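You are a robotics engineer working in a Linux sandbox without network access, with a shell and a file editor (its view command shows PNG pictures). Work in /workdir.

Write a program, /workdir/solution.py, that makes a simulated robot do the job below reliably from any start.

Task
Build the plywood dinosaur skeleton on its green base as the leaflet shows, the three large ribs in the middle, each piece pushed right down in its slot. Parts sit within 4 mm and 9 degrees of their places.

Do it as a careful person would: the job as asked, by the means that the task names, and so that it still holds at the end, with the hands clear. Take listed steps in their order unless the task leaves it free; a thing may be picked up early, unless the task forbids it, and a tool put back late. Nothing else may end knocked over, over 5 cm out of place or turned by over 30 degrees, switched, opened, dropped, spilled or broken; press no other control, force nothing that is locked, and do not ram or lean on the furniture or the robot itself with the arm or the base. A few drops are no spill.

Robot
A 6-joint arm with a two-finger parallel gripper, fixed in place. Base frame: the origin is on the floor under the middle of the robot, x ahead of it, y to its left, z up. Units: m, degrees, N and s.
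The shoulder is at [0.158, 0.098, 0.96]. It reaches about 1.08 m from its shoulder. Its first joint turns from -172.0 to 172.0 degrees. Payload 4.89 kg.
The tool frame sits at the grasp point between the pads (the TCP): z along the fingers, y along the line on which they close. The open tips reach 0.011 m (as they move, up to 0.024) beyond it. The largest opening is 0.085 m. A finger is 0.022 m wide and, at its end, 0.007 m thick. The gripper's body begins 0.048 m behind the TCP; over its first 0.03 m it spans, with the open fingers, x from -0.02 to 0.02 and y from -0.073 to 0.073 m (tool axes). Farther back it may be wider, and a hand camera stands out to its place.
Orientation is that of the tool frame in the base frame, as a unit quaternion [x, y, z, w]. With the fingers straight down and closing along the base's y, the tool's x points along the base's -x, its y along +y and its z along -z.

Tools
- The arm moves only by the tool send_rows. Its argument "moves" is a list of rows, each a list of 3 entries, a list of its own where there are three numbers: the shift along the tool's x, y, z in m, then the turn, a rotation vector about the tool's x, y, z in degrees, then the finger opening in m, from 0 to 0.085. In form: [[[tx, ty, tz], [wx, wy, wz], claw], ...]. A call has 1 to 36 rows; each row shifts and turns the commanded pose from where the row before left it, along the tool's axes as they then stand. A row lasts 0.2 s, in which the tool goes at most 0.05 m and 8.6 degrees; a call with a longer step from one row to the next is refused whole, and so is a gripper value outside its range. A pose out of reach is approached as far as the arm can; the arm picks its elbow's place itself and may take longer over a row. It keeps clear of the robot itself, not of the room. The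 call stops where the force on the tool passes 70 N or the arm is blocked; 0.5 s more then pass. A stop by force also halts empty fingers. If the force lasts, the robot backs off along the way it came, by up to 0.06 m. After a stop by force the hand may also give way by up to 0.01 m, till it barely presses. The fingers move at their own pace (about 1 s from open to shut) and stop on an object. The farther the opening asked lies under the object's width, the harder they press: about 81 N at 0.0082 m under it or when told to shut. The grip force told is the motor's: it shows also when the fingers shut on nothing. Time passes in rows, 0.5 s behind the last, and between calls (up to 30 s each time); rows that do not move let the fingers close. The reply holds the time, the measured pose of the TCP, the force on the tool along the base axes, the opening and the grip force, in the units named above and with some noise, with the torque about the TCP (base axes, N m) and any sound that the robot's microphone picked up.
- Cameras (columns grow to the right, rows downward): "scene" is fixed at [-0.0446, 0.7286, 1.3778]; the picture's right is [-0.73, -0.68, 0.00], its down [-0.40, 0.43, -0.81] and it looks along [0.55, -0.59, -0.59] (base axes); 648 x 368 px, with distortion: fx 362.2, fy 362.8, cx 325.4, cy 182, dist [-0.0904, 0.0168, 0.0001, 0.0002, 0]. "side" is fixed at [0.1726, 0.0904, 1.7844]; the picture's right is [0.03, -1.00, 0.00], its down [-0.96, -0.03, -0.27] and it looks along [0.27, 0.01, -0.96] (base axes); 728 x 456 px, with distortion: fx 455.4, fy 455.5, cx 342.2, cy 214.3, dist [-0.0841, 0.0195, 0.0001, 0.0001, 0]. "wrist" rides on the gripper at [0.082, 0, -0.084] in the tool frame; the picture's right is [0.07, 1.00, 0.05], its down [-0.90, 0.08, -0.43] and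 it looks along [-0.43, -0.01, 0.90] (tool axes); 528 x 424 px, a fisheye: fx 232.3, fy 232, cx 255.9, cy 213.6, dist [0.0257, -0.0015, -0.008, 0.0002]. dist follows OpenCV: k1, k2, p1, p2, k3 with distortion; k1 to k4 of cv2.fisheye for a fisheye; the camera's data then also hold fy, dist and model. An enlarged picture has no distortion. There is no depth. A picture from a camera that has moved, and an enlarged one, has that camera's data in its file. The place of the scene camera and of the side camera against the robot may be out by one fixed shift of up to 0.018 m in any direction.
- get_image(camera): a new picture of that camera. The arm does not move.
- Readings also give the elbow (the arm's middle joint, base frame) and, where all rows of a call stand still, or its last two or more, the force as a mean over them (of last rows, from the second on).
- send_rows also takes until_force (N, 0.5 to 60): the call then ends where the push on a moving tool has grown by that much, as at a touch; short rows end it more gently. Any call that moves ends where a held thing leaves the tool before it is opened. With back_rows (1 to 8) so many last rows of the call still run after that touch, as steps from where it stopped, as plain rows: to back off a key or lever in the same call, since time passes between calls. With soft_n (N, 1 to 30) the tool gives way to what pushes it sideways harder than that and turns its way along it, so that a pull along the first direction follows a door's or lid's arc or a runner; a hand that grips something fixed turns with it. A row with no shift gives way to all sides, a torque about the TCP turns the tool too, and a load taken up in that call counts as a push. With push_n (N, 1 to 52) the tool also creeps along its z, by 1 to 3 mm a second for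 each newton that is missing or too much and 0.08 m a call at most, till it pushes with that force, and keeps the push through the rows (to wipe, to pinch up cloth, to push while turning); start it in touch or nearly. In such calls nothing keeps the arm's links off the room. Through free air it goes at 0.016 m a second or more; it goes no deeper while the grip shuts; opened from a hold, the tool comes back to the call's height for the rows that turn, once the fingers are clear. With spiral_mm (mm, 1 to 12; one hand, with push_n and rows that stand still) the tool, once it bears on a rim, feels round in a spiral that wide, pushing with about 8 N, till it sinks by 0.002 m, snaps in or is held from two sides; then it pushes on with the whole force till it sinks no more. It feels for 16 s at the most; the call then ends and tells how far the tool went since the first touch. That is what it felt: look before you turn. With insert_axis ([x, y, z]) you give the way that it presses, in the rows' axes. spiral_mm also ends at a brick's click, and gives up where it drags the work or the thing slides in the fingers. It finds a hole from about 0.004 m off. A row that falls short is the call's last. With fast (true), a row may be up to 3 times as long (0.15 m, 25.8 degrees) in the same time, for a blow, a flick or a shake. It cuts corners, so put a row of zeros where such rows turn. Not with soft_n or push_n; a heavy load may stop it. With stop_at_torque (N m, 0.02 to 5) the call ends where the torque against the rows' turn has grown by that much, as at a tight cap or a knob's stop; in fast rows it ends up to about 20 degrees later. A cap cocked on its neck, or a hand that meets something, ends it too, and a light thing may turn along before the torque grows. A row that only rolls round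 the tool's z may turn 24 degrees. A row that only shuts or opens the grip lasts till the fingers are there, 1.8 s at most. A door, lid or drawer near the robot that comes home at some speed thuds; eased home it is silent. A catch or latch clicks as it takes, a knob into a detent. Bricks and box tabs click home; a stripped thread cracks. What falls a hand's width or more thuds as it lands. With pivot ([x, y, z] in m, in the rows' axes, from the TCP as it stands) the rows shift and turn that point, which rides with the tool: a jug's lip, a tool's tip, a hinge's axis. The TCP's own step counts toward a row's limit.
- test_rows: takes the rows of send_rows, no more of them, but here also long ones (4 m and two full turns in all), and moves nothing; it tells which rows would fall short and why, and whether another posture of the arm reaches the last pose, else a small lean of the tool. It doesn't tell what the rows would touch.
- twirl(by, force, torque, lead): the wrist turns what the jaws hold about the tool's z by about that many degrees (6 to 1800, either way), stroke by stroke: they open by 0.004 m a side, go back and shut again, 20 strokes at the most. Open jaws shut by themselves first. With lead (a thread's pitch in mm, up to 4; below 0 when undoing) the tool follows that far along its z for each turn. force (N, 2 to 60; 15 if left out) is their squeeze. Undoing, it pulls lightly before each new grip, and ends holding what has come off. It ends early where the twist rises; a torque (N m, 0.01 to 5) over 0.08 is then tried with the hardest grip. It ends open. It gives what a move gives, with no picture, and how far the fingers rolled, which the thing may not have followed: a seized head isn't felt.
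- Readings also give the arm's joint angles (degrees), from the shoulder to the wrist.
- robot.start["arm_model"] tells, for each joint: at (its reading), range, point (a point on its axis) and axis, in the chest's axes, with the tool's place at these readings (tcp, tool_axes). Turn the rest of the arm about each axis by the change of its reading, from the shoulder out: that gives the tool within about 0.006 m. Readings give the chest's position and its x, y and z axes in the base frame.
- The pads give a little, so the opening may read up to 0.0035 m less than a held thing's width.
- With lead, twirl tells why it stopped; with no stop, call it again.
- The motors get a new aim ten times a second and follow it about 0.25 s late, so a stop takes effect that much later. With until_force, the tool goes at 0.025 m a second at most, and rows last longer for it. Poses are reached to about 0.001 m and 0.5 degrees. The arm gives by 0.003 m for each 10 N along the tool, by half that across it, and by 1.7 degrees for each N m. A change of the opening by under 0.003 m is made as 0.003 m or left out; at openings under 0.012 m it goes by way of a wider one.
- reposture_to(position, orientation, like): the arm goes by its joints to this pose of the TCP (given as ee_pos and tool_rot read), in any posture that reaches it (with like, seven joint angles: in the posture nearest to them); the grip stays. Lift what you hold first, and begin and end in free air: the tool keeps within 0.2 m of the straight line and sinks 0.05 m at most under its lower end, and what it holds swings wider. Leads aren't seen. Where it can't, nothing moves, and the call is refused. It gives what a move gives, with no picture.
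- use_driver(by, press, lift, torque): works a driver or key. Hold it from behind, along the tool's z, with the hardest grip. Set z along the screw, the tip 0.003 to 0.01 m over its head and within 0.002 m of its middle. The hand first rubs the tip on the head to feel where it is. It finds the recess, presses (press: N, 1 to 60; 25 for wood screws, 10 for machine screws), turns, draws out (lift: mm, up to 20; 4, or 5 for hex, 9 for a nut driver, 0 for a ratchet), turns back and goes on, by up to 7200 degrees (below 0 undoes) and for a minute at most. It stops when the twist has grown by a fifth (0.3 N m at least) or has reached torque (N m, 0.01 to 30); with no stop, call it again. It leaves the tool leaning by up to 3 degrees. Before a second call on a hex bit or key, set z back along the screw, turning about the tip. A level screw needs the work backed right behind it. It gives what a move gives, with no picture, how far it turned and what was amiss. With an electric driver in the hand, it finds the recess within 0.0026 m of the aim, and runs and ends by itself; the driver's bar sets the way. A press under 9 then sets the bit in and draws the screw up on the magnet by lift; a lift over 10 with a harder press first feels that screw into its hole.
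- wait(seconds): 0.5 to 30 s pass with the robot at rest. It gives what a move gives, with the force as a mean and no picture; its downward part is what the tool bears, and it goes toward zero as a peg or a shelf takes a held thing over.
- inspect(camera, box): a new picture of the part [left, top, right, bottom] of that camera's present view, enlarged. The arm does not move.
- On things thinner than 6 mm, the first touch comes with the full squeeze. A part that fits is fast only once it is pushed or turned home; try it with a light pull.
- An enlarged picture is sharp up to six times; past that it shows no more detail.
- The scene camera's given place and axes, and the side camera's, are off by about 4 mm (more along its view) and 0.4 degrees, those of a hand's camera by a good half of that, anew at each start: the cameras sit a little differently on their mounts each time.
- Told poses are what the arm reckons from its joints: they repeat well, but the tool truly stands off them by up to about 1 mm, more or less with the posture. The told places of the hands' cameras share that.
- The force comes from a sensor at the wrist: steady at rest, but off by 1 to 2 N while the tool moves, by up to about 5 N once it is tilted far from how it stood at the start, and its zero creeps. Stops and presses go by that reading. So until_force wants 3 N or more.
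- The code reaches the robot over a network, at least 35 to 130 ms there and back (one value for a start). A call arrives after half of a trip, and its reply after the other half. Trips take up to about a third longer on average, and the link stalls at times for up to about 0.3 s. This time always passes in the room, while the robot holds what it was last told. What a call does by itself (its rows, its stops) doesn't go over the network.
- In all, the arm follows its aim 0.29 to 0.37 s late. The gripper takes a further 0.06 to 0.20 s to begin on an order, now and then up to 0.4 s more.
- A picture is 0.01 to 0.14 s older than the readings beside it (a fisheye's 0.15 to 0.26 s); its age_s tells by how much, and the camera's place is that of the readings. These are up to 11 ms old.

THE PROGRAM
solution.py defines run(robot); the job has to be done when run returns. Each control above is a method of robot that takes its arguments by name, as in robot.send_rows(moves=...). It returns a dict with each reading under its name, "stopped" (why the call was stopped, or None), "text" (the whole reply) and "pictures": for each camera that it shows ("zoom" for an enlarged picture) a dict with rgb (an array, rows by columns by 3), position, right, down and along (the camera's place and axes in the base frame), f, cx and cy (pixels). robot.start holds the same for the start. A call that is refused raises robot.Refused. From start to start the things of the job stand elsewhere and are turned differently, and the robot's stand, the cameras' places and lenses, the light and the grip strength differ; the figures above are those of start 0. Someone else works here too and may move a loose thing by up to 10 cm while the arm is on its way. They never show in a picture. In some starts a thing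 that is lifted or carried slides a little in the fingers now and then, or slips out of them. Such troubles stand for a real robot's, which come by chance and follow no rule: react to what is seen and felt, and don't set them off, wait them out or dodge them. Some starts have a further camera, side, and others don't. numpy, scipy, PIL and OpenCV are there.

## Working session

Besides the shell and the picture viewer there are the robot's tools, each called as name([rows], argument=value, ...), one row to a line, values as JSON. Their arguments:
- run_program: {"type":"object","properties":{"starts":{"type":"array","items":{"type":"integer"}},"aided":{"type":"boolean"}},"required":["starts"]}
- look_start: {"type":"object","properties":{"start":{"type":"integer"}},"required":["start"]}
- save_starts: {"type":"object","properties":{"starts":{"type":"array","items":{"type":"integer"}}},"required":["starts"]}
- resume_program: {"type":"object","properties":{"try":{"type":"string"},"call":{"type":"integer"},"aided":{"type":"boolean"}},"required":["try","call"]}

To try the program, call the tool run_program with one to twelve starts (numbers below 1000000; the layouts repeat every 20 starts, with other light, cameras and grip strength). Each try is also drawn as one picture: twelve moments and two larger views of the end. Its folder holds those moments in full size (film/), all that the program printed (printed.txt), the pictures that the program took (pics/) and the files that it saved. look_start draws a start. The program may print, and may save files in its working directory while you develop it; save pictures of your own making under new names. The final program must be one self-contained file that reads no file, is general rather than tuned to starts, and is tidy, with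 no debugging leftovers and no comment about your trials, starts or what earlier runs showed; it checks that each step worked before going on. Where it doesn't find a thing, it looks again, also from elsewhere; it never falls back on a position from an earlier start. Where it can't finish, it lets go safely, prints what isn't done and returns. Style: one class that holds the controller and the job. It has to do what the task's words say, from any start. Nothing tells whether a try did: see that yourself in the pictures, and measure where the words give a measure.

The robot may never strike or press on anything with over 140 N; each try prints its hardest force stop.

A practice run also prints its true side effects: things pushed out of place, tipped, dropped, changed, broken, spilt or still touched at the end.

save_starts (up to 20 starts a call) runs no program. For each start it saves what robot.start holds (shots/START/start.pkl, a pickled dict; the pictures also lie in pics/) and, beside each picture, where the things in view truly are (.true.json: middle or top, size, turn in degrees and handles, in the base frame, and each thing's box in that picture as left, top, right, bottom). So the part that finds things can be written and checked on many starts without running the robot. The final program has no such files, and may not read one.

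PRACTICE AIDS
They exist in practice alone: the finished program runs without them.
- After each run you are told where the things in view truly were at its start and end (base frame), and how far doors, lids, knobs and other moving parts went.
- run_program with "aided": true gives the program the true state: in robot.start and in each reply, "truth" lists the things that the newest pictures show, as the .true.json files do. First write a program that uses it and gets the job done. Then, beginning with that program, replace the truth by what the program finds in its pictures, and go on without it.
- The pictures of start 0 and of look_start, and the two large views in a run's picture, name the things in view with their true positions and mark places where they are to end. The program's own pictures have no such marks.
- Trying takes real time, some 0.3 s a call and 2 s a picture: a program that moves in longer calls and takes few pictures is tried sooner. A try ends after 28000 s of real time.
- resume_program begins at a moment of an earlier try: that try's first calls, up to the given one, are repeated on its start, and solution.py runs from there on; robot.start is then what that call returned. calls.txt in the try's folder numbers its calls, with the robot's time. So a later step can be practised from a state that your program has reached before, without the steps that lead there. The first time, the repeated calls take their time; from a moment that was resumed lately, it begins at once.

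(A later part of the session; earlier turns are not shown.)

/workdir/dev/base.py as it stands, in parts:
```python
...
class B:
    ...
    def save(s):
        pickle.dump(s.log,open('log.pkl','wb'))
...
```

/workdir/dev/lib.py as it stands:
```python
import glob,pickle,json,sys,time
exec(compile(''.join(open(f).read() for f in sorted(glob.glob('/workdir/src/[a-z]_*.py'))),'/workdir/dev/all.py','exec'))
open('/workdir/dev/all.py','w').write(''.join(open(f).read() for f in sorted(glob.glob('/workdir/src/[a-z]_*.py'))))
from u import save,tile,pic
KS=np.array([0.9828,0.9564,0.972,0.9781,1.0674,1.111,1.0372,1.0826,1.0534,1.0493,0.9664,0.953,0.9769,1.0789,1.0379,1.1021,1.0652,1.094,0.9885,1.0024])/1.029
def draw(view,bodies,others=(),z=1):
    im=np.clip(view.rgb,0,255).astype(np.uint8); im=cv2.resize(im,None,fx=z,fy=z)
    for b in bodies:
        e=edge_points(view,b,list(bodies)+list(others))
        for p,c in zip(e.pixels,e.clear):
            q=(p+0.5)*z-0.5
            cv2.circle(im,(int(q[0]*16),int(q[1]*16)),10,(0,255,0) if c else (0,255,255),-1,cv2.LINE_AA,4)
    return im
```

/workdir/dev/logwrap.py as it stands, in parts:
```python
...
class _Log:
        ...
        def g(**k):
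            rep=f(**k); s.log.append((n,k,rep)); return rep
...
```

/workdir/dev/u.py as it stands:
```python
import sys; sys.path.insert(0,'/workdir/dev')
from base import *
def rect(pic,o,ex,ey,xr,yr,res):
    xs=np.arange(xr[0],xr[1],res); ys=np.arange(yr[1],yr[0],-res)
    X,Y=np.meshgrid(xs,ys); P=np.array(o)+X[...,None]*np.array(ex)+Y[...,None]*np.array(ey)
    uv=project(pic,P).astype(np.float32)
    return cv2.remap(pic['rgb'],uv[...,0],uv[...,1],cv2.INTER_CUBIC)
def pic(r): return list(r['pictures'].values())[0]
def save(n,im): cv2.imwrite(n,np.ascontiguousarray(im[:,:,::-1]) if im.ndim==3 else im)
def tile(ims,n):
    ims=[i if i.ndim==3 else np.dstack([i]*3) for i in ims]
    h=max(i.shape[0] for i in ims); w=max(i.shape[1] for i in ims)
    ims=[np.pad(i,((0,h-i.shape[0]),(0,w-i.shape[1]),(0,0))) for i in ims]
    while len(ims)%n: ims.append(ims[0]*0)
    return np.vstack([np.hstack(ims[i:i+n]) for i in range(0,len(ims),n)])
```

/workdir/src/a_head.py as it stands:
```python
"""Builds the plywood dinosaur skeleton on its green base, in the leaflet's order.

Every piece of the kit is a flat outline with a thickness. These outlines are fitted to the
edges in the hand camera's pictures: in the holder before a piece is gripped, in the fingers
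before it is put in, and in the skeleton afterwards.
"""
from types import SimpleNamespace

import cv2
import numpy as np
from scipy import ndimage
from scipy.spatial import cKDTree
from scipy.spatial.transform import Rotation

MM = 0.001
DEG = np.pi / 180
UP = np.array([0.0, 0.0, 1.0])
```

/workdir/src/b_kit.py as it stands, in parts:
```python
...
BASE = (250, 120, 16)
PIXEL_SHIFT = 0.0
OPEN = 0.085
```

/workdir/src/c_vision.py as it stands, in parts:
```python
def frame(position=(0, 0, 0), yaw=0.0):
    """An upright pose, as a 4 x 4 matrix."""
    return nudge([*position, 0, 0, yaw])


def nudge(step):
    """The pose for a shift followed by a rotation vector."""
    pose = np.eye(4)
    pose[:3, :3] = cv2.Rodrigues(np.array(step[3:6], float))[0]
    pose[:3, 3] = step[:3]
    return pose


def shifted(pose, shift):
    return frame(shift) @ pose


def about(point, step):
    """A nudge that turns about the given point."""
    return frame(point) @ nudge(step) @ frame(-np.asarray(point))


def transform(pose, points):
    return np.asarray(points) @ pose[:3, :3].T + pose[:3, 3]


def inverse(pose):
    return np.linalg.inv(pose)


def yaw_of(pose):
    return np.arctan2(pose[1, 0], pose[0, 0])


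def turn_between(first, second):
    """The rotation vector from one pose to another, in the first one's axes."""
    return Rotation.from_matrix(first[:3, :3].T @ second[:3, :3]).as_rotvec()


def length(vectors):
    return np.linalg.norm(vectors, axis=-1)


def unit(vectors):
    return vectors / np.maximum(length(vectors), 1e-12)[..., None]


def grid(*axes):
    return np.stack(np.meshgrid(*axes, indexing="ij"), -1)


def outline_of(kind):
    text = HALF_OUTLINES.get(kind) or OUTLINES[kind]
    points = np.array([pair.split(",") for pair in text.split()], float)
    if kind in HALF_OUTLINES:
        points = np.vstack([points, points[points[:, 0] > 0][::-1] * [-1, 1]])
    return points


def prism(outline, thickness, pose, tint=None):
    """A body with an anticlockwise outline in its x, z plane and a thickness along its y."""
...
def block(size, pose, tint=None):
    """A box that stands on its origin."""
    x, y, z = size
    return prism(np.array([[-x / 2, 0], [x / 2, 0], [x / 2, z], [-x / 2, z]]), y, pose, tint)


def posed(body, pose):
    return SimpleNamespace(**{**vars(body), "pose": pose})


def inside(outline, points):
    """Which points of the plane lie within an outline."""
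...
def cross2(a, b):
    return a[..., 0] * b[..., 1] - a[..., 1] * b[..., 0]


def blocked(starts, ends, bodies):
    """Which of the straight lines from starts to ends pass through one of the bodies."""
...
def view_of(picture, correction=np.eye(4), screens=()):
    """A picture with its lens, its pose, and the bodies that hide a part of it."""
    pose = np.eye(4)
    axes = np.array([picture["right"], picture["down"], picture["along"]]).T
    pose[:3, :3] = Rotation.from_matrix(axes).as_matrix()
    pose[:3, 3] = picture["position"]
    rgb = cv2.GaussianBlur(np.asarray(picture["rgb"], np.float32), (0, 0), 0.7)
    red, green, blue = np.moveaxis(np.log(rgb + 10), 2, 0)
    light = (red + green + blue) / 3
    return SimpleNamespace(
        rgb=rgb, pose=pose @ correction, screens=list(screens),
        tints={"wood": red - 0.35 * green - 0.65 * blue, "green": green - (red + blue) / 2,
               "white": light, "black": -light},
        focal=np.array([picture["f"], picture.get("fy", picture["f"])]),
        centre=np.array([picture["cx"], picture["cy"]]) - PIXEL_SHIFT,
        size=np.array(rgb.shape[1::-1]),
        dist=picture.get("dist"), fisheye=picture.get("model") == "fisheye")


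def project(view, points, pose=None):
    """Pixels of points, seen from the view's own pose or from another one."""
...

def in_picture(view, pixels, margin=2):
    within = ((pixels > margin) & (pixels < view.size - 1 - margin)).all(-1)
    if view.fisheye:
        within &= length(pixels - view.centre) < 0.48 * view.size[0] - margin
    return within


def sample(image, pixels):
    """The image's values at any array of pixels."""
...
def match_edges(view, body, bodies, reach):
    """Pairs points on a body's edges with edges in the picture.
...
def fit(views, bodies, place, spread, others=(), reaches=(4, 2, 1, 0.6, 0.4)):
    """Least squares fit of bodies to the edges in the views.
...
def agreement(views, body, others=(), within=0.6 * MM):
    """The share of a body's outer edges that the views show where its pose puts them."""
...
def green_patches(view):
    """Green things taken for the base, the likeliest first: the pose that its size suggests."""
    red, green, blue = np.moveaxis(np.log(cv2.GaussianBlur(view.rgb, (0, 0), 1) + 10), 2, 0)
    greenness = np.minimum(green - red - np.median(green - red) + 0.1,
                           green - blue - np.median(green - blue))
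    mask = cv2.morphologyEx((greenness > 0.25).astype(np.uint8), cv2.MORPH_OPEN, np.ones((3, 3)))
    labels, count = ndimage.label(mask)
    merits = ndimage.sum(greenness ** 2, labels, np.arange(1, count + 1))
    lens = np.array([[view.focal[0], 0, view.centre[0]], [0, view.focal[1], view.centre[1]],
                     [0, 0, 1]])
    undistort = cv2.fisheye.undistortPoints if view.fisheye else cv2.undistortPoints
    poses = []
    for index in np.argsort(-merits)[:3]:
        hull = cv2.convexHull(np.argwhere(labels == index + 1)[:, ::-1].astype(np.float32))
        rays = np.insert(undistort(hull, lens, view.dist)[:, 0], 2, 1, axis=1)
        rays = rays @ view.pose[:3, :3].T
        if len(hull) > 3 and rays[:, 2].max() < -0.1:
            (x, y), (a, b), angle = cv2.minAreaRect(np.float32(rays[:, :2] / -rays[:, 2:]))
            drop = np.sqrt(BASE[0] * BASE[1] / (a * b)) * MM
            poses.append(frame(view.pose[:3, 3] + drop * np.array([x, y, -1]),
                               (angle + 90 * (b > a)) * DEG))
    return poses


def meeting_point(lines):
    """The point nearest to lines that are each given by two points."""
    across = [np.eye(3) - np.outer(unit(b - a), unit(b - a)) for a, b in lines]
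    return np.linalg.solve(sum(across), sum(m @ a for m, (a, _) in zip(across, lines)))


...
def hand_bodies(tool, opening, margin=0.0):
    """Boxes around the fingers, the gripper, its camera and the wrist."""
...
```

run_program(starts=[0,4,15])

```text
start 0: the program ran to its end; ended at 71 s after 39 calls; force stops 0; side effects: none; picture: runs/009_start0/film.png
truly, at the start (base frame, m): small leg frame middle [0.291, 0.475, 0.796], turned 118.0 degrees; large leg frame middle [0.341, 0.502, 0.801], turned 118.0 degrees; large rib middle [0.677, -0.018, 0.79], turned 130.0 degrees; large rib middle [0.736, -0.089, 0.79], turned 130.0 degrees; large rib middle [0.751, -0.017, 0.79], turned 130.0 degrees; small rib middle [0.633, -0.055, 0.78], turned 130.0 degrees; small rib middle [0.692, -0.125, 0.78], turned 130.0 degrees; tail bone middle [0.578, -0.078, 0.764], turned 130.0 degrees; tail bone middle [0.618, -0.127, 0.764], turned 130.0 degrees; tail bone middle [0.659, -0.175, 0.764], turned 130.0 degrees; neck frill middle [0.24, 0.448, 0.782], turned 118.0 degrees; horn piece middle [0.218, 0.368, 0.771], turned 118.0 degrees; dinosaur skull middle [0.437, 0.553, 0.76], turned -90.0 degrees; dinosaur backbone middle [0.359, 0.172, 0.786], turned -53.0 degrees; rib holder middle [0.684, -0.072, 0.745], turned -50.0 degrees
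truly, at the end (base frame, m): small leg frame middle [0.291, 0.475, 0.796], turned 118.0 degrees; large leg frame middle [0.341, 0.502, 0.801], turned 118.0 degrees; large rib middle [0.677, -0.018, 0.79], turned 130.0 degrees; large rib middle [0.736, -0.089, 0.79], turned 130.0 degrees; large rib middle [0.751, -0.017, 0.79], turned 130.0 degrees; small rib middle [0.633, -0.055, 0.78], turned 130.0 degrees; small rib middle [0.692, -0.125, 0.78], turned 130.0 degrees; tail bone middle [0.578, -0.078, 0.764], turned 130.0 degrees; tail bone middle [0.618, -0.127, 0.764], turned 130.0 degrees; tail bone middle [0.659, -0.175, 0.764], turned 130.0 degrees; neck frill middle [0.24, 0.448, 0.782], turned 118.0 degrees; horn piece middle [0.218, 0.368, 0.771], turned 118.0 degrees; dinosaur skull middle [0.437, 0.553, 0.76], turned -90.0 degrees; dinosaur backbone middle [0.359, 0.172, 0.786], turned -53.0 degrees; skeleton base middle [0.496, 0.245, 0.745], turned -48.0 degrees; backbone holder middle [0.358, 0.173, 0.777], turned -53.0 degrees
base [0.48795387 0.24436657 0.76274284] 132.10929107666016
True True True True True True [0.4899, 0.2456, 0.7767] [0.1, 0.0, 0.5]
[0.4899, 0.2456, 0.7766] [-1.2, -0.3, 6.0]
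[0.49, 0.2456, 0.7766] [-2.2, -0.6, 11.1]
[0.4901, 0.2456, 0.7766] [-3.2, -1.0, 16.1]

start 4: the program ran to its end; ended at 70 s after 39 calls; force stops 0; side effects: none; picture: runs/009_start4/film.png
truly, at the start (base frame, m): small leg frame middle [0.384, 0.408, 0.809], turned 105.0 degrees; large leg frame middle [0.444, 0.424, 0.814], turned 105.0 degrees; large rib middle [0.714, -0.209, 0.802], turned 92.0 degrees; large rib middle [0.717, -0.308, 0.802], turned 92.0 degrees; large rib middle [0.778, -0.257, 0.802], turned 92.0 degrees; small rib middle [0.652, -0.21, 0.792], turned 92.0 degrees; small rib middle [0.654, -0.31, 0.792], turned 92.0 degrees; tail bone middle [0.589, -0.193, 0.775], turned 92.0 degrees; tail bone middle [0.591, -0.262, 0.775], turned 92.0 degrees; tail bone middle [0.593, -0.33, 0.775], turned 92.0 degrees; neck frill middle [0.324, 0.392, 0.794], turned 105.0 degrees; horn piece middle [0.28, 0.314, 0.782], turned 105.0 degrees; dinosaur skull middle [0.604, 0.119, 0.77], turned -75.0 degrees; dinosaur backbone middle [0.383, -0.068, 0.799], turned -78.0 degrees; rib holder middle [0.684, -0.259, 0.754], turned -88.0 degrees; backbone holder middle [0.383, -0.067, 0.789], turned -78.0 degrees
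truly, at the end (base frame, m): small leg frame middle [0.384, 0.408, 0.809], turned 105.0 degrees; large leg frame middle [0.444, 0.424, 0.814], turned 105.0 degrees; large rib middle [0.714, -0.209, 0.802], turned 92.0 degrees; large rib middle [0.717, -0.308, 0.802], turned 92.0 degrees; large rib middle [0.778, -0.257, 0.802], turned 92.0 degrees; small rib middle [0.652, -0.21, 0.792], turned 92.0 degrees; small rib middle [0.654, -0.31, 0.792], turned 92.0 degrees; tail bone middle [0.589, -0.193, 0.775], turned 92.0 degrees; tail bone middle [0.591, -0.262, 0.775], turned 92.0 degrees; tail bone middle [0.593, -0.33, 0.775], turned 92.0 degrees; neck frill middle [0.324, 0.392, 0.794], turned 105.0 degrees; horn piece middle [0.28, 0.314, 0.782], turned 105.0 degrees; dinosaur skull middle [0.604, 0.119, 0.77], turned -75.0 degrees; dinosaur backbone middle [0.383, -0.068, 0.799], turned -78.0 degrees; skeleton base middle [0.513, 0.069, 0.754], turned -74.0 degrees; leaflet middle [0.744, 0.123, 0.882], turned -75.0 degrees
base [0.51559485 0.06781437 0.75770892] 105.97649765014648
True True True True True True [0.5128, 0.0674, 0.7865] [0.7, 0.0, 1.7]
[0.5128, 0.0674, 0.7864] [-0.8, 0.1, 6.5]
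[0.5128, 0.0674, 0.7864] [-2.4, 0.2, 12.1]
[0.5128, 0.0674, 0.7864] [-3.5, 0.5, 17.5]

start 15: the program ran to its end; ended at 69 s after 39 calls; force stops 0; side effects: none; picture: runs/009_start15/film.png
truly, at the start (base frame, m): small leg frame middle [0.058, 0.798, 0.814], turned 141.0 degrees; large leg frame middle [0.098, 0.848, 0.82], turned 141.0 degrees; large rib middle [0.557, 0.373, 0.808], turned 157.0 degrees; large rib middle [0.652, 0.332, 0.808], turned 157.0 degrees; large rib middle [0.63, 0.412, 0.808], turned 157.0 degrees; small rib middle [0.532, 0.314, 0.797], turned 157.0 degrees; small rib middle [0.626, 0.273, 0.797], turned 157.0 degrees; tail bone middle [0.489, 0.263, 0.779], turned 157.0 degrees; tail bone middle [0.554, 0.235, 0.779], turned 157.0 degrees; tail bone middle [0.619, 0.206, 0.779], turned 157.0 degrees; neck frill middle [0.017, 0.748, 0.799], turned 141.0 degrees; horn piece middle [0.028, 0.656, 0.786], turned 141.0 degrees; dinosaur skull middle [0.251, 0.815, 0.775], turned 91.0 degrees; dinosaur backbone middle [0.252, 0.463, 0.804], turned -41.0 degrees; backbone holder middle [0.252, 0.463, 0.794], turned -41.0 degrees; rib holder middle [0.592, 0.323, 0.758], turned -23.0 degrees
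truly, at the end (base frame, m): small leg frame middle [0.058, 0.798, 0.814], turned 141.0 degrees; large leg frame middle [0.098, 0.848, 0.82], turned 141.0 degrees; large rib middle [0.557, 0.373, 0.808], turned 157.0 degrees; large rib middle [0.652, 0.332, 0.808], turned 157.0 degrees; large rib middle [0.63, 0.412, 0.808], turned 157.0 degrees; small rib middle [0.532, 0.314, 0.797], turned 157.0 degrees; small rib middle [0.626, 0.273, 0.797], turned 157.0 degrees; tail bone middle [0.489, 0.263, 0.779], turned 157.0 degrees; tail bone middle [0.554, 0.235, 0.779], turned 157.0 degrees; tail bone middle [0.619, 0.206, 0.779], turned 157.0 degrees; neck frill middle [0.017, 0.748, 0.799], turned 141.0 degrees; horn piece middle [0.028, 0.656, 0.786], turned 141.0 degrees; dinosaur skull middle [0.251, 0.815, 0.775], turned 91.0 degrees; dinosaur backbone middle [0.252, 0.463, 0.804], turned -41.0 degrees; skeleton base middle [0.347, 0.593, 0.758], turned -53.0 degrees; backbone holder middle [0.252, 0.463, 0.794], turned -41.0 degrees
base [0.34593925 0.59064773 0.76768579] 126.82657241821289
True True True True True True [0.3458, 0.5907, 0.7907] [0.6, 0.1, 0.8]
[0.3458, 0.5907, 0.7906] [-0.3, -1.3, 4.7]
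[0.3458, 0.5907, 0.7906] [-1.0, -2.3, 9.2]
[0.3458, 0.5907, 0.7906] [-1.6, -3.3, 13.7]
```

```bash
cd /workdir/dev; cat >> lib.py <<'E'
def load(run):
    L=pickle.load(open(f'/workdir/runs/{run}/log.pkl','rb')); out=[]
    for i,(n,k,r) in enumerate(L):
        if 'ee_pos' in r:
            tool=frame(r['ee_pos']); tool[:3,:3]=Rotation.from_quat(r['tool_rot']).as_matrix(); w=r['grip_width']
        if n in('inspect','get_image'):
            out.append(SimpleNamespace(call=i,kind=n,camera=k['camera'],pic=pic(r),tool=tool,width=w,truth=r.get('truth')))
    return L,out
def V(o,corr=np.eye(4)):
    v=view_of(o.pic,corr,hand_bodies(o.tool,o.width,MM)[:-1]); v.tool=o.tool; return v
def truth(s):
    T={}
    for c in('scene','wrist','side'):
        for t in json.load(open(f'/workdir/shots/{s%20}/pics/000_{c}.true.json'))['things']: T[(t['name'],tuple(t['centre']))]=t
    return list(T.values())
def six(T): return np.r_[T[:3,3]*1000,Rotation.from_matrix(T[:3,:3]).as_rotvec(degrees=True)].round(2)
np.set_printoptions(suppress=True,linewidth=200)
E
cat > t2.py <<'E'
import lib
from lib import *
def calib(O,n=5):
    vs=[V(o) for o in O[:2]]; gs=[green_patches(v)[0] for v in vs]
    c=meeting_point([(v.pose[:3,3],g[:3,3]) for v,g in zip(vs,gs)])
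    p0=frame(c-0.012*UP,yaw_of(gs[1])); base=block(np.array(BASE)*MM,p0,'green')
    views=[V(o) for o in O[2:2+n]]
    def place(x):
        corr=nudge(x[5:11])
        return [p0@frame(x[:3],x[3])@np.diag([1+x[4]]*3+[1])],[v.pose@corr for v in views]
    x=fit(views,[base],place,[.02,.02,.02,.1,.08]+[.002]*3+[.004]*3,reaches=(20,12,6,3,1.5,0.8,0.8))
    return x,place,base,views
if __name__=='__main__':
  for run,s in(('009_start0',0),('009_start4',4),('009_start15',15)):
    L,O=load(run)
    for sh,n in((0,3),(0,5),(0.5,5)):
        lib.PIXEL_SHIFT=sh
        t=time.time(); x,place,base,views=calib(O,n); P,C=place(x); b=posed(base,P[0])
        res=[]
        for v,c in zip(views,C):
            l,tg,nr,_=match_edges(posed(v,c),b,[b],0.8*MM); r=((project(v,transform(b.pose,l),c)-tg)*nr).sum(1); res.append((len(r),np.median(r).round(2).item(),np.median(abs(r)).round(2).item()))
        print(s,sh,n,P[0][:3,3].round(4),'k',round(1+x[4],4),KS[s].round(4),six(nudge(x[5:])),res,round(time.time()-t,1))
  save('a.png',tile([draw(posed(v,c),[b]) for v,c in zip(views,C)][1:4]+[O[7].pic['rgb'],O[8].pic['rgb'],O[-1].pic['rgb']],3))
E
python3 t2.py
```

```text
0 0 3 [0.4958 0.2456 0.7308] k 1.0084 0.9551 [-0.82  0.63  0.13  0.06 -0.09 -0.02] [(144, 0.02, 0.06), (106, 0.01, 0.08), (200, -0.01, 0.06)] 0.1
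0 0 5 [0.4956 0.2455 0.7326] k 0.9837 0.9551 [-0.77  0.08  4.85 -0.04 -0.1   0.02] [(151, 0.0, 0.06), (109, -0.04, 0.09), (204, -0.04, 0.11), (180, 0.09, 0.13), (99, 0.21, 0.28)] 0.1
0 0.5 5 [0.4957 0.2455 0.733 ] k 0.982 0.9551 [-0.93 -0.19  4.98 -0.03 -0.15  0.01] [(150, 0.01, 0.05), (109, -0.03, 0.07), (204, -0.03, 0.1), (182, 0.11, 0.14), (105, 0.07, 0.32)] 0.1
4 0 3 [0.5135 0.0691 0.7506] k 1.007 1.0373 [ 0.25 -0.24 -0.09  0.13  0.04  0.01] [(145, 0.0, 0.06), (110, -0.0, 0.09), (210, 0.01, 0.1)] 0.1
4 0 5 [0.5135 0.0691 0.7467] k 1.0291 1.0373 [ 0.27 -1.43 -1.77  0.11  0.    0.04] [(143, 0.0, 0.06), (110, 0.01, 0.08), (206, 0.05, 0.13), (146, -0.07, 0.1), (107, -0.01, 0.11)] 0.1
4 0.5 5 [0.5135 0.069  0.7471] k 1.0275 1.0373 [ 0.07 -1.63 -1.63  0.13 -0.03  0.01] [(144, 0.01, 0.07), (110, -0.01, 0.1), (206, 0.07, 0.12), (149, -0.03, 0.08), (107, -0.06, 0.09)] 0.1
15 0 3 [0.3468 0.5926 0.7563] k 1.0607 1.071 [-0.56  0.2   0.23 -0.04  0.03  0.03] [(202, -0.02, 0.08), (110, 0.02, 0.09), (105, 0.04, 0.09)] 0.1
15 0 5 [0.3468 0.5926 0.7486] k 1.0781 1.071 [-0.67 -2.77  2.95 -0.05  0.1   0.04] [(198, -0.02, 0.08), (110, -0.02, 0.11), (105, 0.04, 0.12), (164, 0.05, 0.08), (118, 0.06, 0.15)] 0.1
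15 0.5 5 [0.3468 0.5926 0.749 ] k 1.0765 1.071 [-0.91 -3.04  3.04 -0.05  0.08 -0.01] [(198, 0.01, 0.1), (110, -0.03, 0.1), (105, 0.09, 0.12), (165, 0.06, 0.09), (121, 0.06, 0.1)] 0.1
```

View /workdir/dev/a.png

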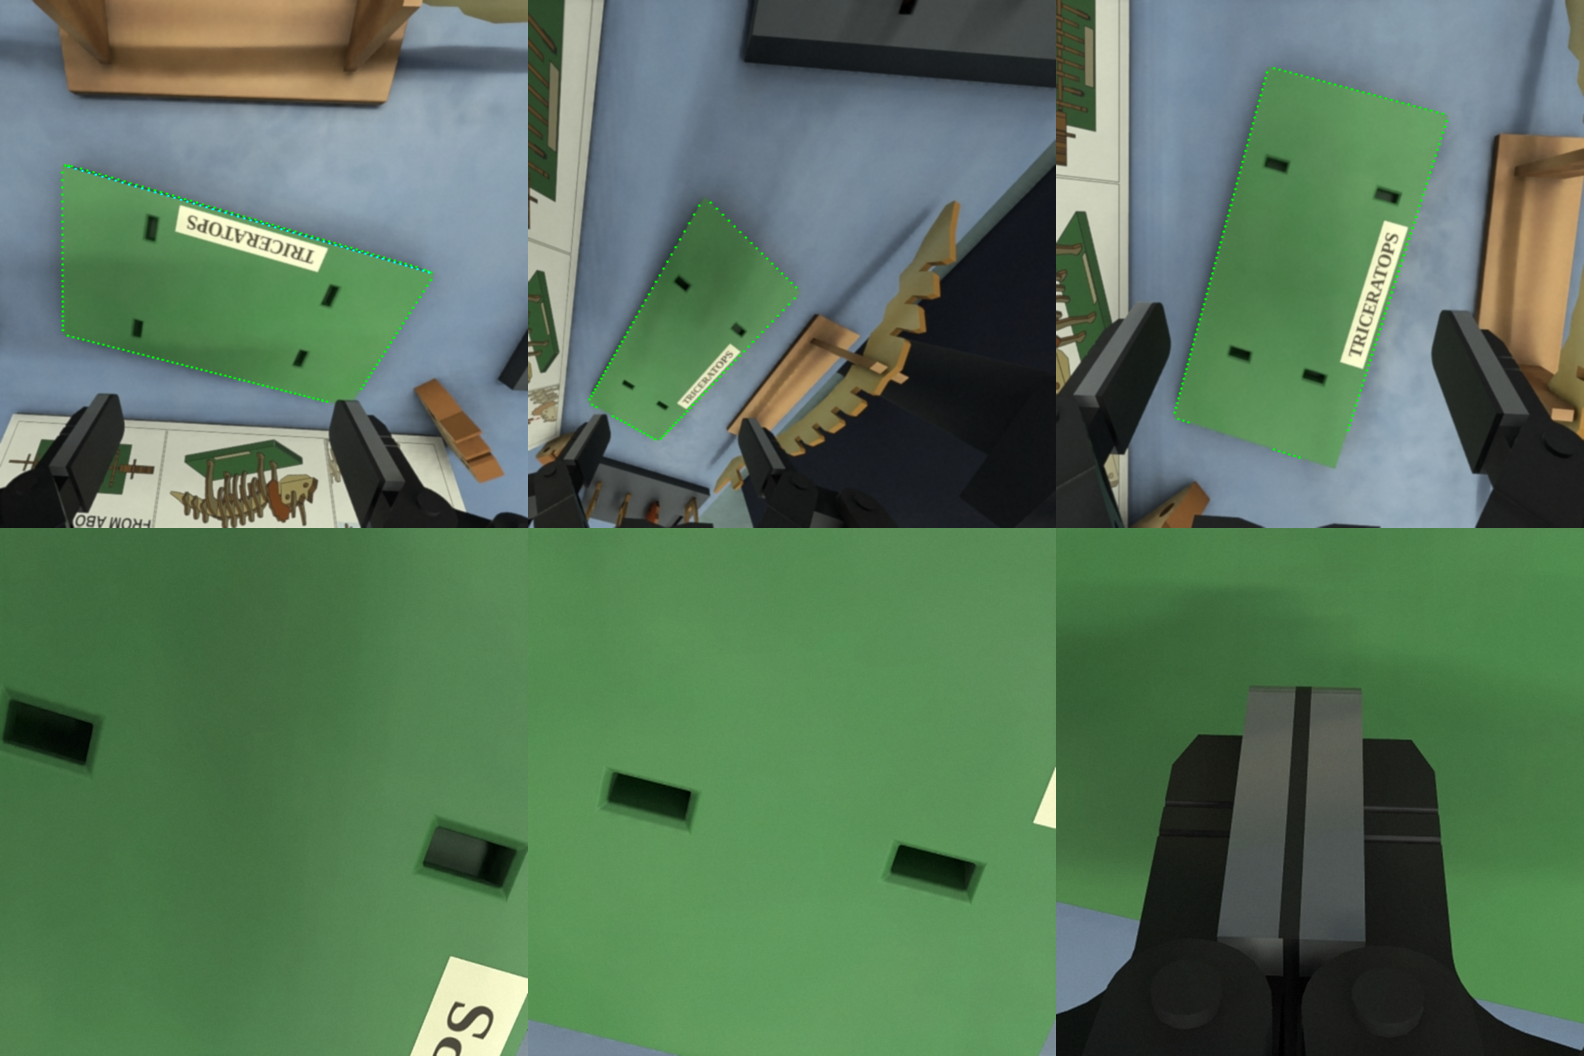

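```bash
cd /workdir/dev; cat > t2.py <<'E'
import lib
from lib import *
def calib(O,idx=(2,3,4,0,1,10,11,12,13),tilt=0.001):
    vs=[V(o) for o in O[:2]]; gs=[green_patches(v)[0] for v in vs]
    c=meeting_point([(v.pose[:3,3],g[:3,3]) for v,g in zip(vs,gs)])
    p0=frame(c-0.012*UP,yaw_of(gs[1])); base=block(np.array(BASE)*MM,p0,'green')
    k0=length(c-vs[1].pose[:3,3])/length(gs[1][:3,3]-vs[1].pose[:3,3])
    views=[V(O[i]) for i in idx]
    def place(x):
        corr=nudge(x[7:13])
        return [p0@nudge(x[:6])@np.diag([k0+x[6]]*3+[1])],[v.pose@corr for v in views]
    x=fit(views,[base],place,[.02,.02,.02,tilt,tilt,.1,.08]+[.002]*3+[.004]*3,reaches=(15,10,6,3,3,1.5,1.5,0.8,0.8,0.8))
    return x,place,base,views,k0+x[6]
if __name__=='__main__':
  for run,s in(('009_start0',0),('009_start4',4),('009_start15',15)):
    L,O=load(run); print([r['ee_pos'] for n,k,r in L if 'until_force' in k])
    for sh,idx in((0,(2,3,4,0,1)),(0.5,(2,3,4,0,1)),(0,(2,3,4,0,1,10,11,12,13)),(0.5,(2,3,4,0,1,10,11,12,13))):
        lib.PIXEL_SHIFT=sh
        x,place,base,views,k=calib(O,idx); P,C=place(x); b=posed(base,P[0])
        res=[]
        for v,c in zip(views,C):
            l,tg,nr,_=match_edges(posed(v,c),b,[b],0.8*MM); r=((project(v,transform(b.pose,l),c)-tg)*nr).sum(1); res.append((np.median(r).round(2).item(),np.median(abs(r)).round(2).item()))
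        d=views[0].tool[:3,:3].T@(C[0][:3,3]-views[0].pose[:3,3])*1000
        print(s,sh,P[0][:3,3].round(4),np.degrees(x[3:5]).round(2),'k',round(k,4),KS[s].round(4),d.round(2),np.degrees(x[10:]).round(2),res[:7])
E
python3 t2.py
```

```text
[[0.4899, 0.2456, 0.7767]]
0 0 [0.4954 0.2455 0.7445] [ 0.   -0.02] k 0.9547 0.9551 [-4.05 -1.07  0.02] [-0.14 -0.04  0.  ] [(0.01, 0.09), (0.01, 0.09), (-0.01, 0.11), (0.1, 0.15), (0.17, 0.19)]
0 0.5 [0.4955 0.2455 0.7445] [ 0.   -0.02] k 0.9556 0.9551 [-3.94 -0.9  -0.  ] [-0.07 -0.16 -0.04] [(0.01, 0.06), (0.02, 0.07), (-0.0, 0.1), (0.02, 0.07), (0.11, 0.12)]
0 0 [0.4954 0.2455 0.7448] [ 0.01 -0.03] k 0.954 0.9551 [-3.77 -1.11  0.  ] [-0.23 -0.02 -0.13] [(-0.02, 0.12), (-0.02, 0.09), (-0.02, 0.15), (0.07, 0.17), (0.06, 0.09), (-0.03, 0.12), (0.05, 0.17)]
0 0.5 [0.4955 0.2455 0.745 ] [ 0.01 -0.03] k 0.9538 0.9551 [-4.05 -0.77 -0.05] [-0.08 -0.17 -0.12] [(-0.01, 0.06), (0.01, 0.07), (-0.01, 0.11), (0.04, 0.14), (0.03, 0.06), (0.02, 0.13), (0.02, 0.11)]
[[0.5128, 0.0674, 0.7865]]
4 0 [0.5135 0.0691 0.7447] [-0.01 -0.  ] k 1.0335 1.0373 [ 2.54  0.06 -0.04] [ 0.07  0.08 -0.04] [(-0.02, 0.06), (-0.02, 0.09), (0.01, 0.09), (0.07, 0.16), (0.07, 0.11)]
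4 0.5 [0.5135 0.0691 0.7446] [-0.01  0.  ] k 1.0348 1.0373 [ 2.68  0.13 -0.09] [ 0.14 -0.02 -0.04] [(-0.0, 0.07), (-0.03, 0.11), (0.03, 0.11), (-0.02, 0.1), (0.04, 0.08)]
4 0 [0.5135 0.0691 0.7438] [-0.   -0.02] k 1.038 1.0373 [ 3.22 -0.01 -0.05] [-0.    0.09 -0.05] [(-0.05, 0.09), (-0.04, 0.1), (0.02, 0.12), (0.08, 0.09), (0.18, 0.2), (-0.02, 0.15), (-0.02, 0.12)]
4 0.5 [0.5135 0.069  0.744 ] [-0.01 -0.01] k 1.0374 1.0373 [ 2.96  0.2  -0.1 ] [ 0.12 -0.04 -0.04] [(-0.02, 0.07), (-0.02, 0.11), (0.01, 0.12), (0.01, 0.07), (0.09, 0.11), (0.06, 0.14), (-0.08, 0.11)]
[[0.3458, 0.5907, 0.7907]]
15 0 [0.3468 0.5926 0.7551] [0.01 0.01] k 1.0667 1.071 [ 0.72 -0.95  0.06] [-0.19  0.16 -0.19] [(-0.01, 0.06), (-0.0, 0.11), (0.04, 0.09), (0.19, 0.31), (0.13, 0.15)]
15 0.5 [0.3467 0.5926 0.7552] [0.   0.02] k 1.0675 1.071 [ 0.87 -1.19 -0.02] [-0.12  0.1  -0.08] [(0.03, 0.09), (-0.02, 0.08), (0.08, 0.1), (0.07, 0.16), (0.14, 0.14)]
15 0 [0.3469 0.5926 0.7544] [0.01 0.  ] k 1.0705 1.071 [ 1.47 -1.15  0.02] [-0.3   0.19 -0.02] [(-0.03, 0.1), (-0.07, 0.26), (0.06, 0.12), (0.04, 0.13), (0.2, 0.21), (-0.01, 0.12), (0.04, 0.14)]
15 0.5 [0.3468 0.5926 0.7547] [0.01 0.  ] k 1.07 1.071 [ 1.27 -1.27 -0.04] [-0.17  0.11 -0.03] [(0.02, 0.09), (-0.02, 0.1), (0.08, 0.11), (0.05, 0.09), (0.19, 0.19), (0.01, 0.11), (0.03, 0.1)]
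```

```bash
cd /workdir/src; python3 - <<'E'
s=open('c_vision.py').read()
s=s.replace(' - PIXEL_SHIFT',' - 0.5')
s=s.replace('''    lens = np.array([[view.focal[0], 0, view.centre[0]], [0, view.focal[1], view.centre[1]],
                     [0, 0, 1]])
    undistort = cv2.fisheye.undistortPoints if view.fisheye else cv2.undistortPoints
''','')
s=s.replace('''        rays = np.insert(undistort(hull, lens, view.dist)[:, 0], 2, 1, axis=1)
        rays = rays @ view.pose[:3, :3].T
''','''        rays = rays_of(view, hull)
''')
s=s.replace('''def in_picture(''','''def rays_of(view, pixels):
    """The directions in which the view sees these pixels."""
    flat = (np.reshape(pixels, (-1, 1, 2)) - view.centre) / view.focal
    undistort = cv2.fisheye.undistortPoints if view.fisheye else cv2.undistortPoints
    local = np.insert(undistort(flat, np.eye(3), view.dist)[:, 0], 2, 1, axis=1)
    return unit(local) @ view.pose[:3, :3].T


def in_picture(''')
open('c_vision.py','w').write(s)
s=open('b_kit.py').read()
s=s.replace('PIXEL_SHIFT = 0.0\n','''PLY, SKULL_THICKNESS = 6, 18.5

# How the pieces stand in their holders: the holder's plate, then kind, x, y, z of each piece.
HOLDERS = {
    "rib holder": ((200, 230, 16), [
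        ("large rib", -48, 30, 6), ("large rib", 48, 30, 6), ("large rib", 0, 90, 6),
        ("small rib", -48, -30, 6), ("small rib", 48, -30, 6),
        ("tail bone", -66, -90, 6), ("tail bone", 0, -90, 6), ("tail bone", 66, -90, 6)]),
    "leg holder": ((200, 230, 16), [
        ("small leg frame", 0, 30, 6), ("large leg frame", 0, 90, 6),
        ("neck frill", 0, -30, 6), ("horn piece", 62, -90, 6)]),
    "backbone holder": ((180, 56, 8), [("backbone", 0, 0, 12)]),
    "table": (None, [("skull", 0, 0, 0)]),
}
''')
open('b_kit.py','w').write(s)
E
cat > d_search.py <<'E'

def covered(view, bodies, stride=3):
    """The mask of the pixels behind which one of the bodies lies."""
    pixels = grid(np.arange(1, view.size[1], stride), np.arange(1, view.size[0], stride))[..., ::-1]
    eye = view.pose[:3, 3]
    hit = blocked(eye + 2 * rays_of(view, pixels), eye, bodies).reshape(pixels.shape[:2])
    return np.kron(hit, np.ones((stride, stride), bool))[:view.size[1], :view.size[0]] if False else cv2.resize(hit.astype(np.float32), tuple(view.size)) > 0


def woodiness(view):
    """From 0 to 1, how much each pixel looks like plywood."""
    return np.clip((view.tints["wood"] - 0.12) / 0.25, 0, 1) * (view.tints["green"] < 0.3)


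def paleness(view):
    light = view.tints["white"]
    return (light > np.percentile(light, 99) - 0.3).astype(np.float32)


def carve(views, masks, points):
    """For each point, the least value that it has in the masks of the views that see it."""
    least, count = np.ones(points.shape[:-1], np.float32), 0
    for view, mask in zip(views, masks):
        pixels = project(view, points)
        hidden = covered(view, view.screens).astype(np.float32)
        seen = in_picture(view, pixels, 6) & (sample(hidden, pixels) == 0)
        least = np.where(seen, np.minimum(least, sample(mask, pixels)), least)
        count = count + seen
    return least * (count >= 2)


def filling(body, pitch):
    """Points that fill a body, in its own axes."""
    axes = [np.linspace(low, high, 2 * max(round((high - low) / pitch), 1) + 1)[1::2]
            for low, high in zip(body.low, body.high)]
    points = grid(*axes).reshape(-1, 3)
    return points[inside(body.outline, points[:, ::2])]


def upright_places(wood, points, bodies, count=4):
    """The upright poses at which a group of bodies best covers a carved grid of points."""
    pitch = length(points[1, 0, 0] - points[0, 0, 0])
    heights = points[0, 0, :, 2]
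    filled = np.vstack([transform(body.pose, filling(body, 2 * MM)) for body in bodies])
    level = np.abs(filled[:, 2:] - heights).argmin(1)
    keep = np.abs(filled[:, 2] - heights[level]) <= 1.1 * MM
    filled, level = filled[keep], level[keep]
    contrast = (ndimage.gaussian_filter(wood, (0.7, 0.7, 0))
                - 0.6 * ndimage.gaussian_filter(wood, (5, 5, 0)))
    spectrum = fft.rfft2(contrast, axes=(0, 1))
    heading = np.arctan2(*(points[1, 0, 0] - points[0, 0, 0])[1::-1])
    results = []
    for yaw in np.arange(0, 360, 3) * DEG:
        cells = np.round(transform(frame(yaw=yaw), filled)[:, :2] / pitch).astype(int)
        pattern = np.zeros_like(contrast)
        np.add.at(pattern, (cells[:, 0], cells[:, 1], level), 1 / len(cells))
        merit = fft.irfft2((spectrum * fft.rfft2(pattern, axes=(0, 1)).conj()).sum(2),
                           wood.shape[:2])
        cell = np.unravel_index(merit.argmax(), merit.shape)
        results.append((merit[cell], frame([*points[cell][0, :2], 0], heading + yaw)))
    poses = []
    for _, pose in sorted(results, key=lambda result: -result[0]):
        if all(length(pose[:3, 3] - other[:3, 3]) > 0.03
               or length(turn_between(pose, other)) > 25 * DEG for other in poses):
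            poses.append(pose)
    return poses[:count]


def fit_together(views, bodies, spread, others=(), reaches=(4, 2, 1, 0.6, 0.4)):
    """The rigid motion that brings a group of bodies onto their edges in the views."""
    middle = np.mean([transform(body.pose, body.middle) for body in bodies], axis=0)

    def place(x):
        return [about(middle, x) @ body.pose for body in bodies], [view.pose for view in views]

    spread = np.array(spread) * np.repeat([MM, DEG], 3)
    return about(middle, fit(views, bodies, place, spread, others, reaches))


def find_leaflet(views, floor, beyond):
    """A wedge for the leaflet, from its pale foot on a grid of points on the table."""
    pale = carve(views, [cv2.morphologyEx(paleness(view), cv2.MORPH_CLOSE, np.ones((7, 7)))
                         for view in views], floor) > 0.5
    labels, count = ndimage.label(ndimage.binary_opening(pale, iterations=2))
    if not count:
        return None
    patch = floor[labels == np.bincount(labels.ravel())[1:].argmax() + 1]
    hull = cv2.approxPolyDP(cv2.convexHull(np.float32(patch[:, :2])), 0.008, True)[:, 0]
    sides = np.roll(hull, -1, axis=0) - hull
    foot = cross2(sides, beyond[:2]).argmax()
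    width = length(sides[foot])
    pose = frame([*(hull[foot] + sides[foot] / 2), patch[0, 2]],
                 np.arctan2(sides[foot][0], -sides[foot][1]))
    return prism(np.array(LEAFLET) * width, width, pose, "white")

E
sed -i 's/^    return np.kron.*else cv2/    return cv2/' d_search.py
sed -i 's/from scipy import ndimage/from scipy import fft, ndimage/' a_head.py
cat >> b_kit.py <<'E'

# The leaflet's stand seen from its side, in widths of the leaflet.
LEAFLET = ((0, 0), (0.47, 0), (0.31, 0.64))
E
cd ../dev; cat > t3.py <<'E'
from t2 import *
def prep(run):
    L,O=load(run)
    x,place,base,views,k=calib(O); P,C=place(x)
    tz=[r['ee_pos'] for n,kk,r in L if 'until_force' in kk][0][2]-0.0237-16*k*MM
    dz=tz-P[0][2,3]
    corr=inverse(views[0].pose)@shifted(C[0],dz*UP)
    return O,corr,k,frame([*P[0][:2,3],tz],yaw_of(P[0]))
def survey(O,corr,k,bp):
    mm=k*MM; tz=bp[2,3]
    views=[V(o,corr) for o in O[9:15]]
    out=unit((bp[:3,3]-[0.06,0,0])*[1,1,0])
    F=frame(bp[:3,3],np.arctan2(out[1],out[0]))
    pts=transform(F,grid(np.arange(-130,110)*0.003,np.arange(-225,225)*0.003,np.arange(20,95,10)*mm))
    t=time.time(); wood=carve(views,[cv2.dilate(woodiness(v).astype(np.float32),np.ones((3,3))) for v in views],pts)
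    allb=[]
    for name,(plate,items) in HOLDERS.items():
        bodies=[prism(outline_of(n)*mm,(SKULL_THICKNESS if n=='skull' else PLY)*mm,frame(np.array(p)*mm+tz*UP),'wood') for n,*p in items]
        for b,it in zip(bodies,items): b.kind=it[0]
        best=[]
        for pose in upright_places(wood,pts,bodies):
            bs=[posed(b,pose@b.pose) for b in bodies]
            M=fit_together(views,bs,[5,5,.3,.1,.1,3],allb,(6,4,2,1.5))
            bs=[posed(b,M@b.pose) for b in bs]
            best.append((np.mean([agreement(views,b,allb+[o for o in bs if o is not b]) for b in bs]),bs))
        sc,bs=max(best,key=lambda a:a[0]); allb+=bs
        print(name,np.round([b[0] for b in best],2),transform(bs[0].pose,bs[0].middle).round(4),round(np.degrees(yaw_of(bs[0].pose)),1),round(time.time()-t,1))
        if plate:
            G=bs[0].pose@inverse(bodies[0].pose); loc=transform(inverse(G),pts)
            w0=wood if name=='rib holder' else w0
            wood=wood*~((abs(loc[...,0])<max(plate[0]/2*mm,bs[0].high[0]))&(abs(loc[...,1])<plate[1]/2*mm))
    lf=find_leaflet(views[1:5],pts[:,:,0]-15*mm*UP,out); print('leaflet',lf.thickness,transform(lf.pose,lf.middle),np.degrees(yaw_of(lf.pose)))
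    return views,allb,lf,w0
if __name__=='__main__':
  ims=[]
  for run,s in(('009_start0',0),('009_start4',4),('009_start15',15)):
    O,corr,k,bp=prep(run); views,allb,lf,wood=survey(O,corr,k,bp)
    ims+=[draw(views[1],allb+[lf]),draw(views[4],allb+[lf]),np.vstack([(wood.max(2)*255).astype(np.uint8)[:212],(woodiness(views[3])*255).astype(np.uint8)[::2,39:489]])]
  save('a.png',tile(ims,3))
E
python3 t3.py
```

```text
rib holder [0.79 0.35 0.19 0.19] [ 0.6771 -0.0175  0.7897] -50.2 2.7
leg holder [0.83 0.27 0.19 0.16] [0.2904 0.4746 0.7956] -61.7 4.0
backbone holder [0.66 0.43 0.18 0.17] [0.3583 0.1727 0.7863] 127.3 4.8
table [0.95 0.69 0.23 0.26] [0.4359 0.5529 0.7602] 90.1 5.5
leaflet 0.096046865 [0.64199536 0.34611503 0.77324278] 31.201031543764852
rib holder [0.7  0.13 0.17 0.05] [ 0.7158 -0.2093  0.8029] -88.3 2.7
leg holder [0.82 0.25 0.22 0.15] [0.3843 0.4086 0.809 ] -74.9 3.9
backbone holder [0.56 0.32 0.28 0.29] [ 0.3839 -0.0676  0.799 ] 101.7 4.7
table [0.87 0.54 0.18 0.16] [0.6053 0.1195 0.7706] 104.5 5.5
leaflet 0.11486514 [0.66468066 0.27830049 0.78814551] 49.41961517357382
rib holder [0.81 0.15 0.06 0.06] [0.5577 0.3729 0.8083] -23.5 2.6
leg holder [0.82 0.26 0.15 0.09] [0.0577 0.7979 0.8147] -39.4 3.9
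backbone holder [0.67 0.41 0.24 0.26] [0.2526 0.4628 0.8043] 139.2 4.7
table [0.86 0.62 0.17 0.14] [0.2511 0.8161 0.775 ] -89.1 5.4
leaflet 0.16401526 [-0.15553307  0.83308158  0.80771448] 13.982996349055533
```

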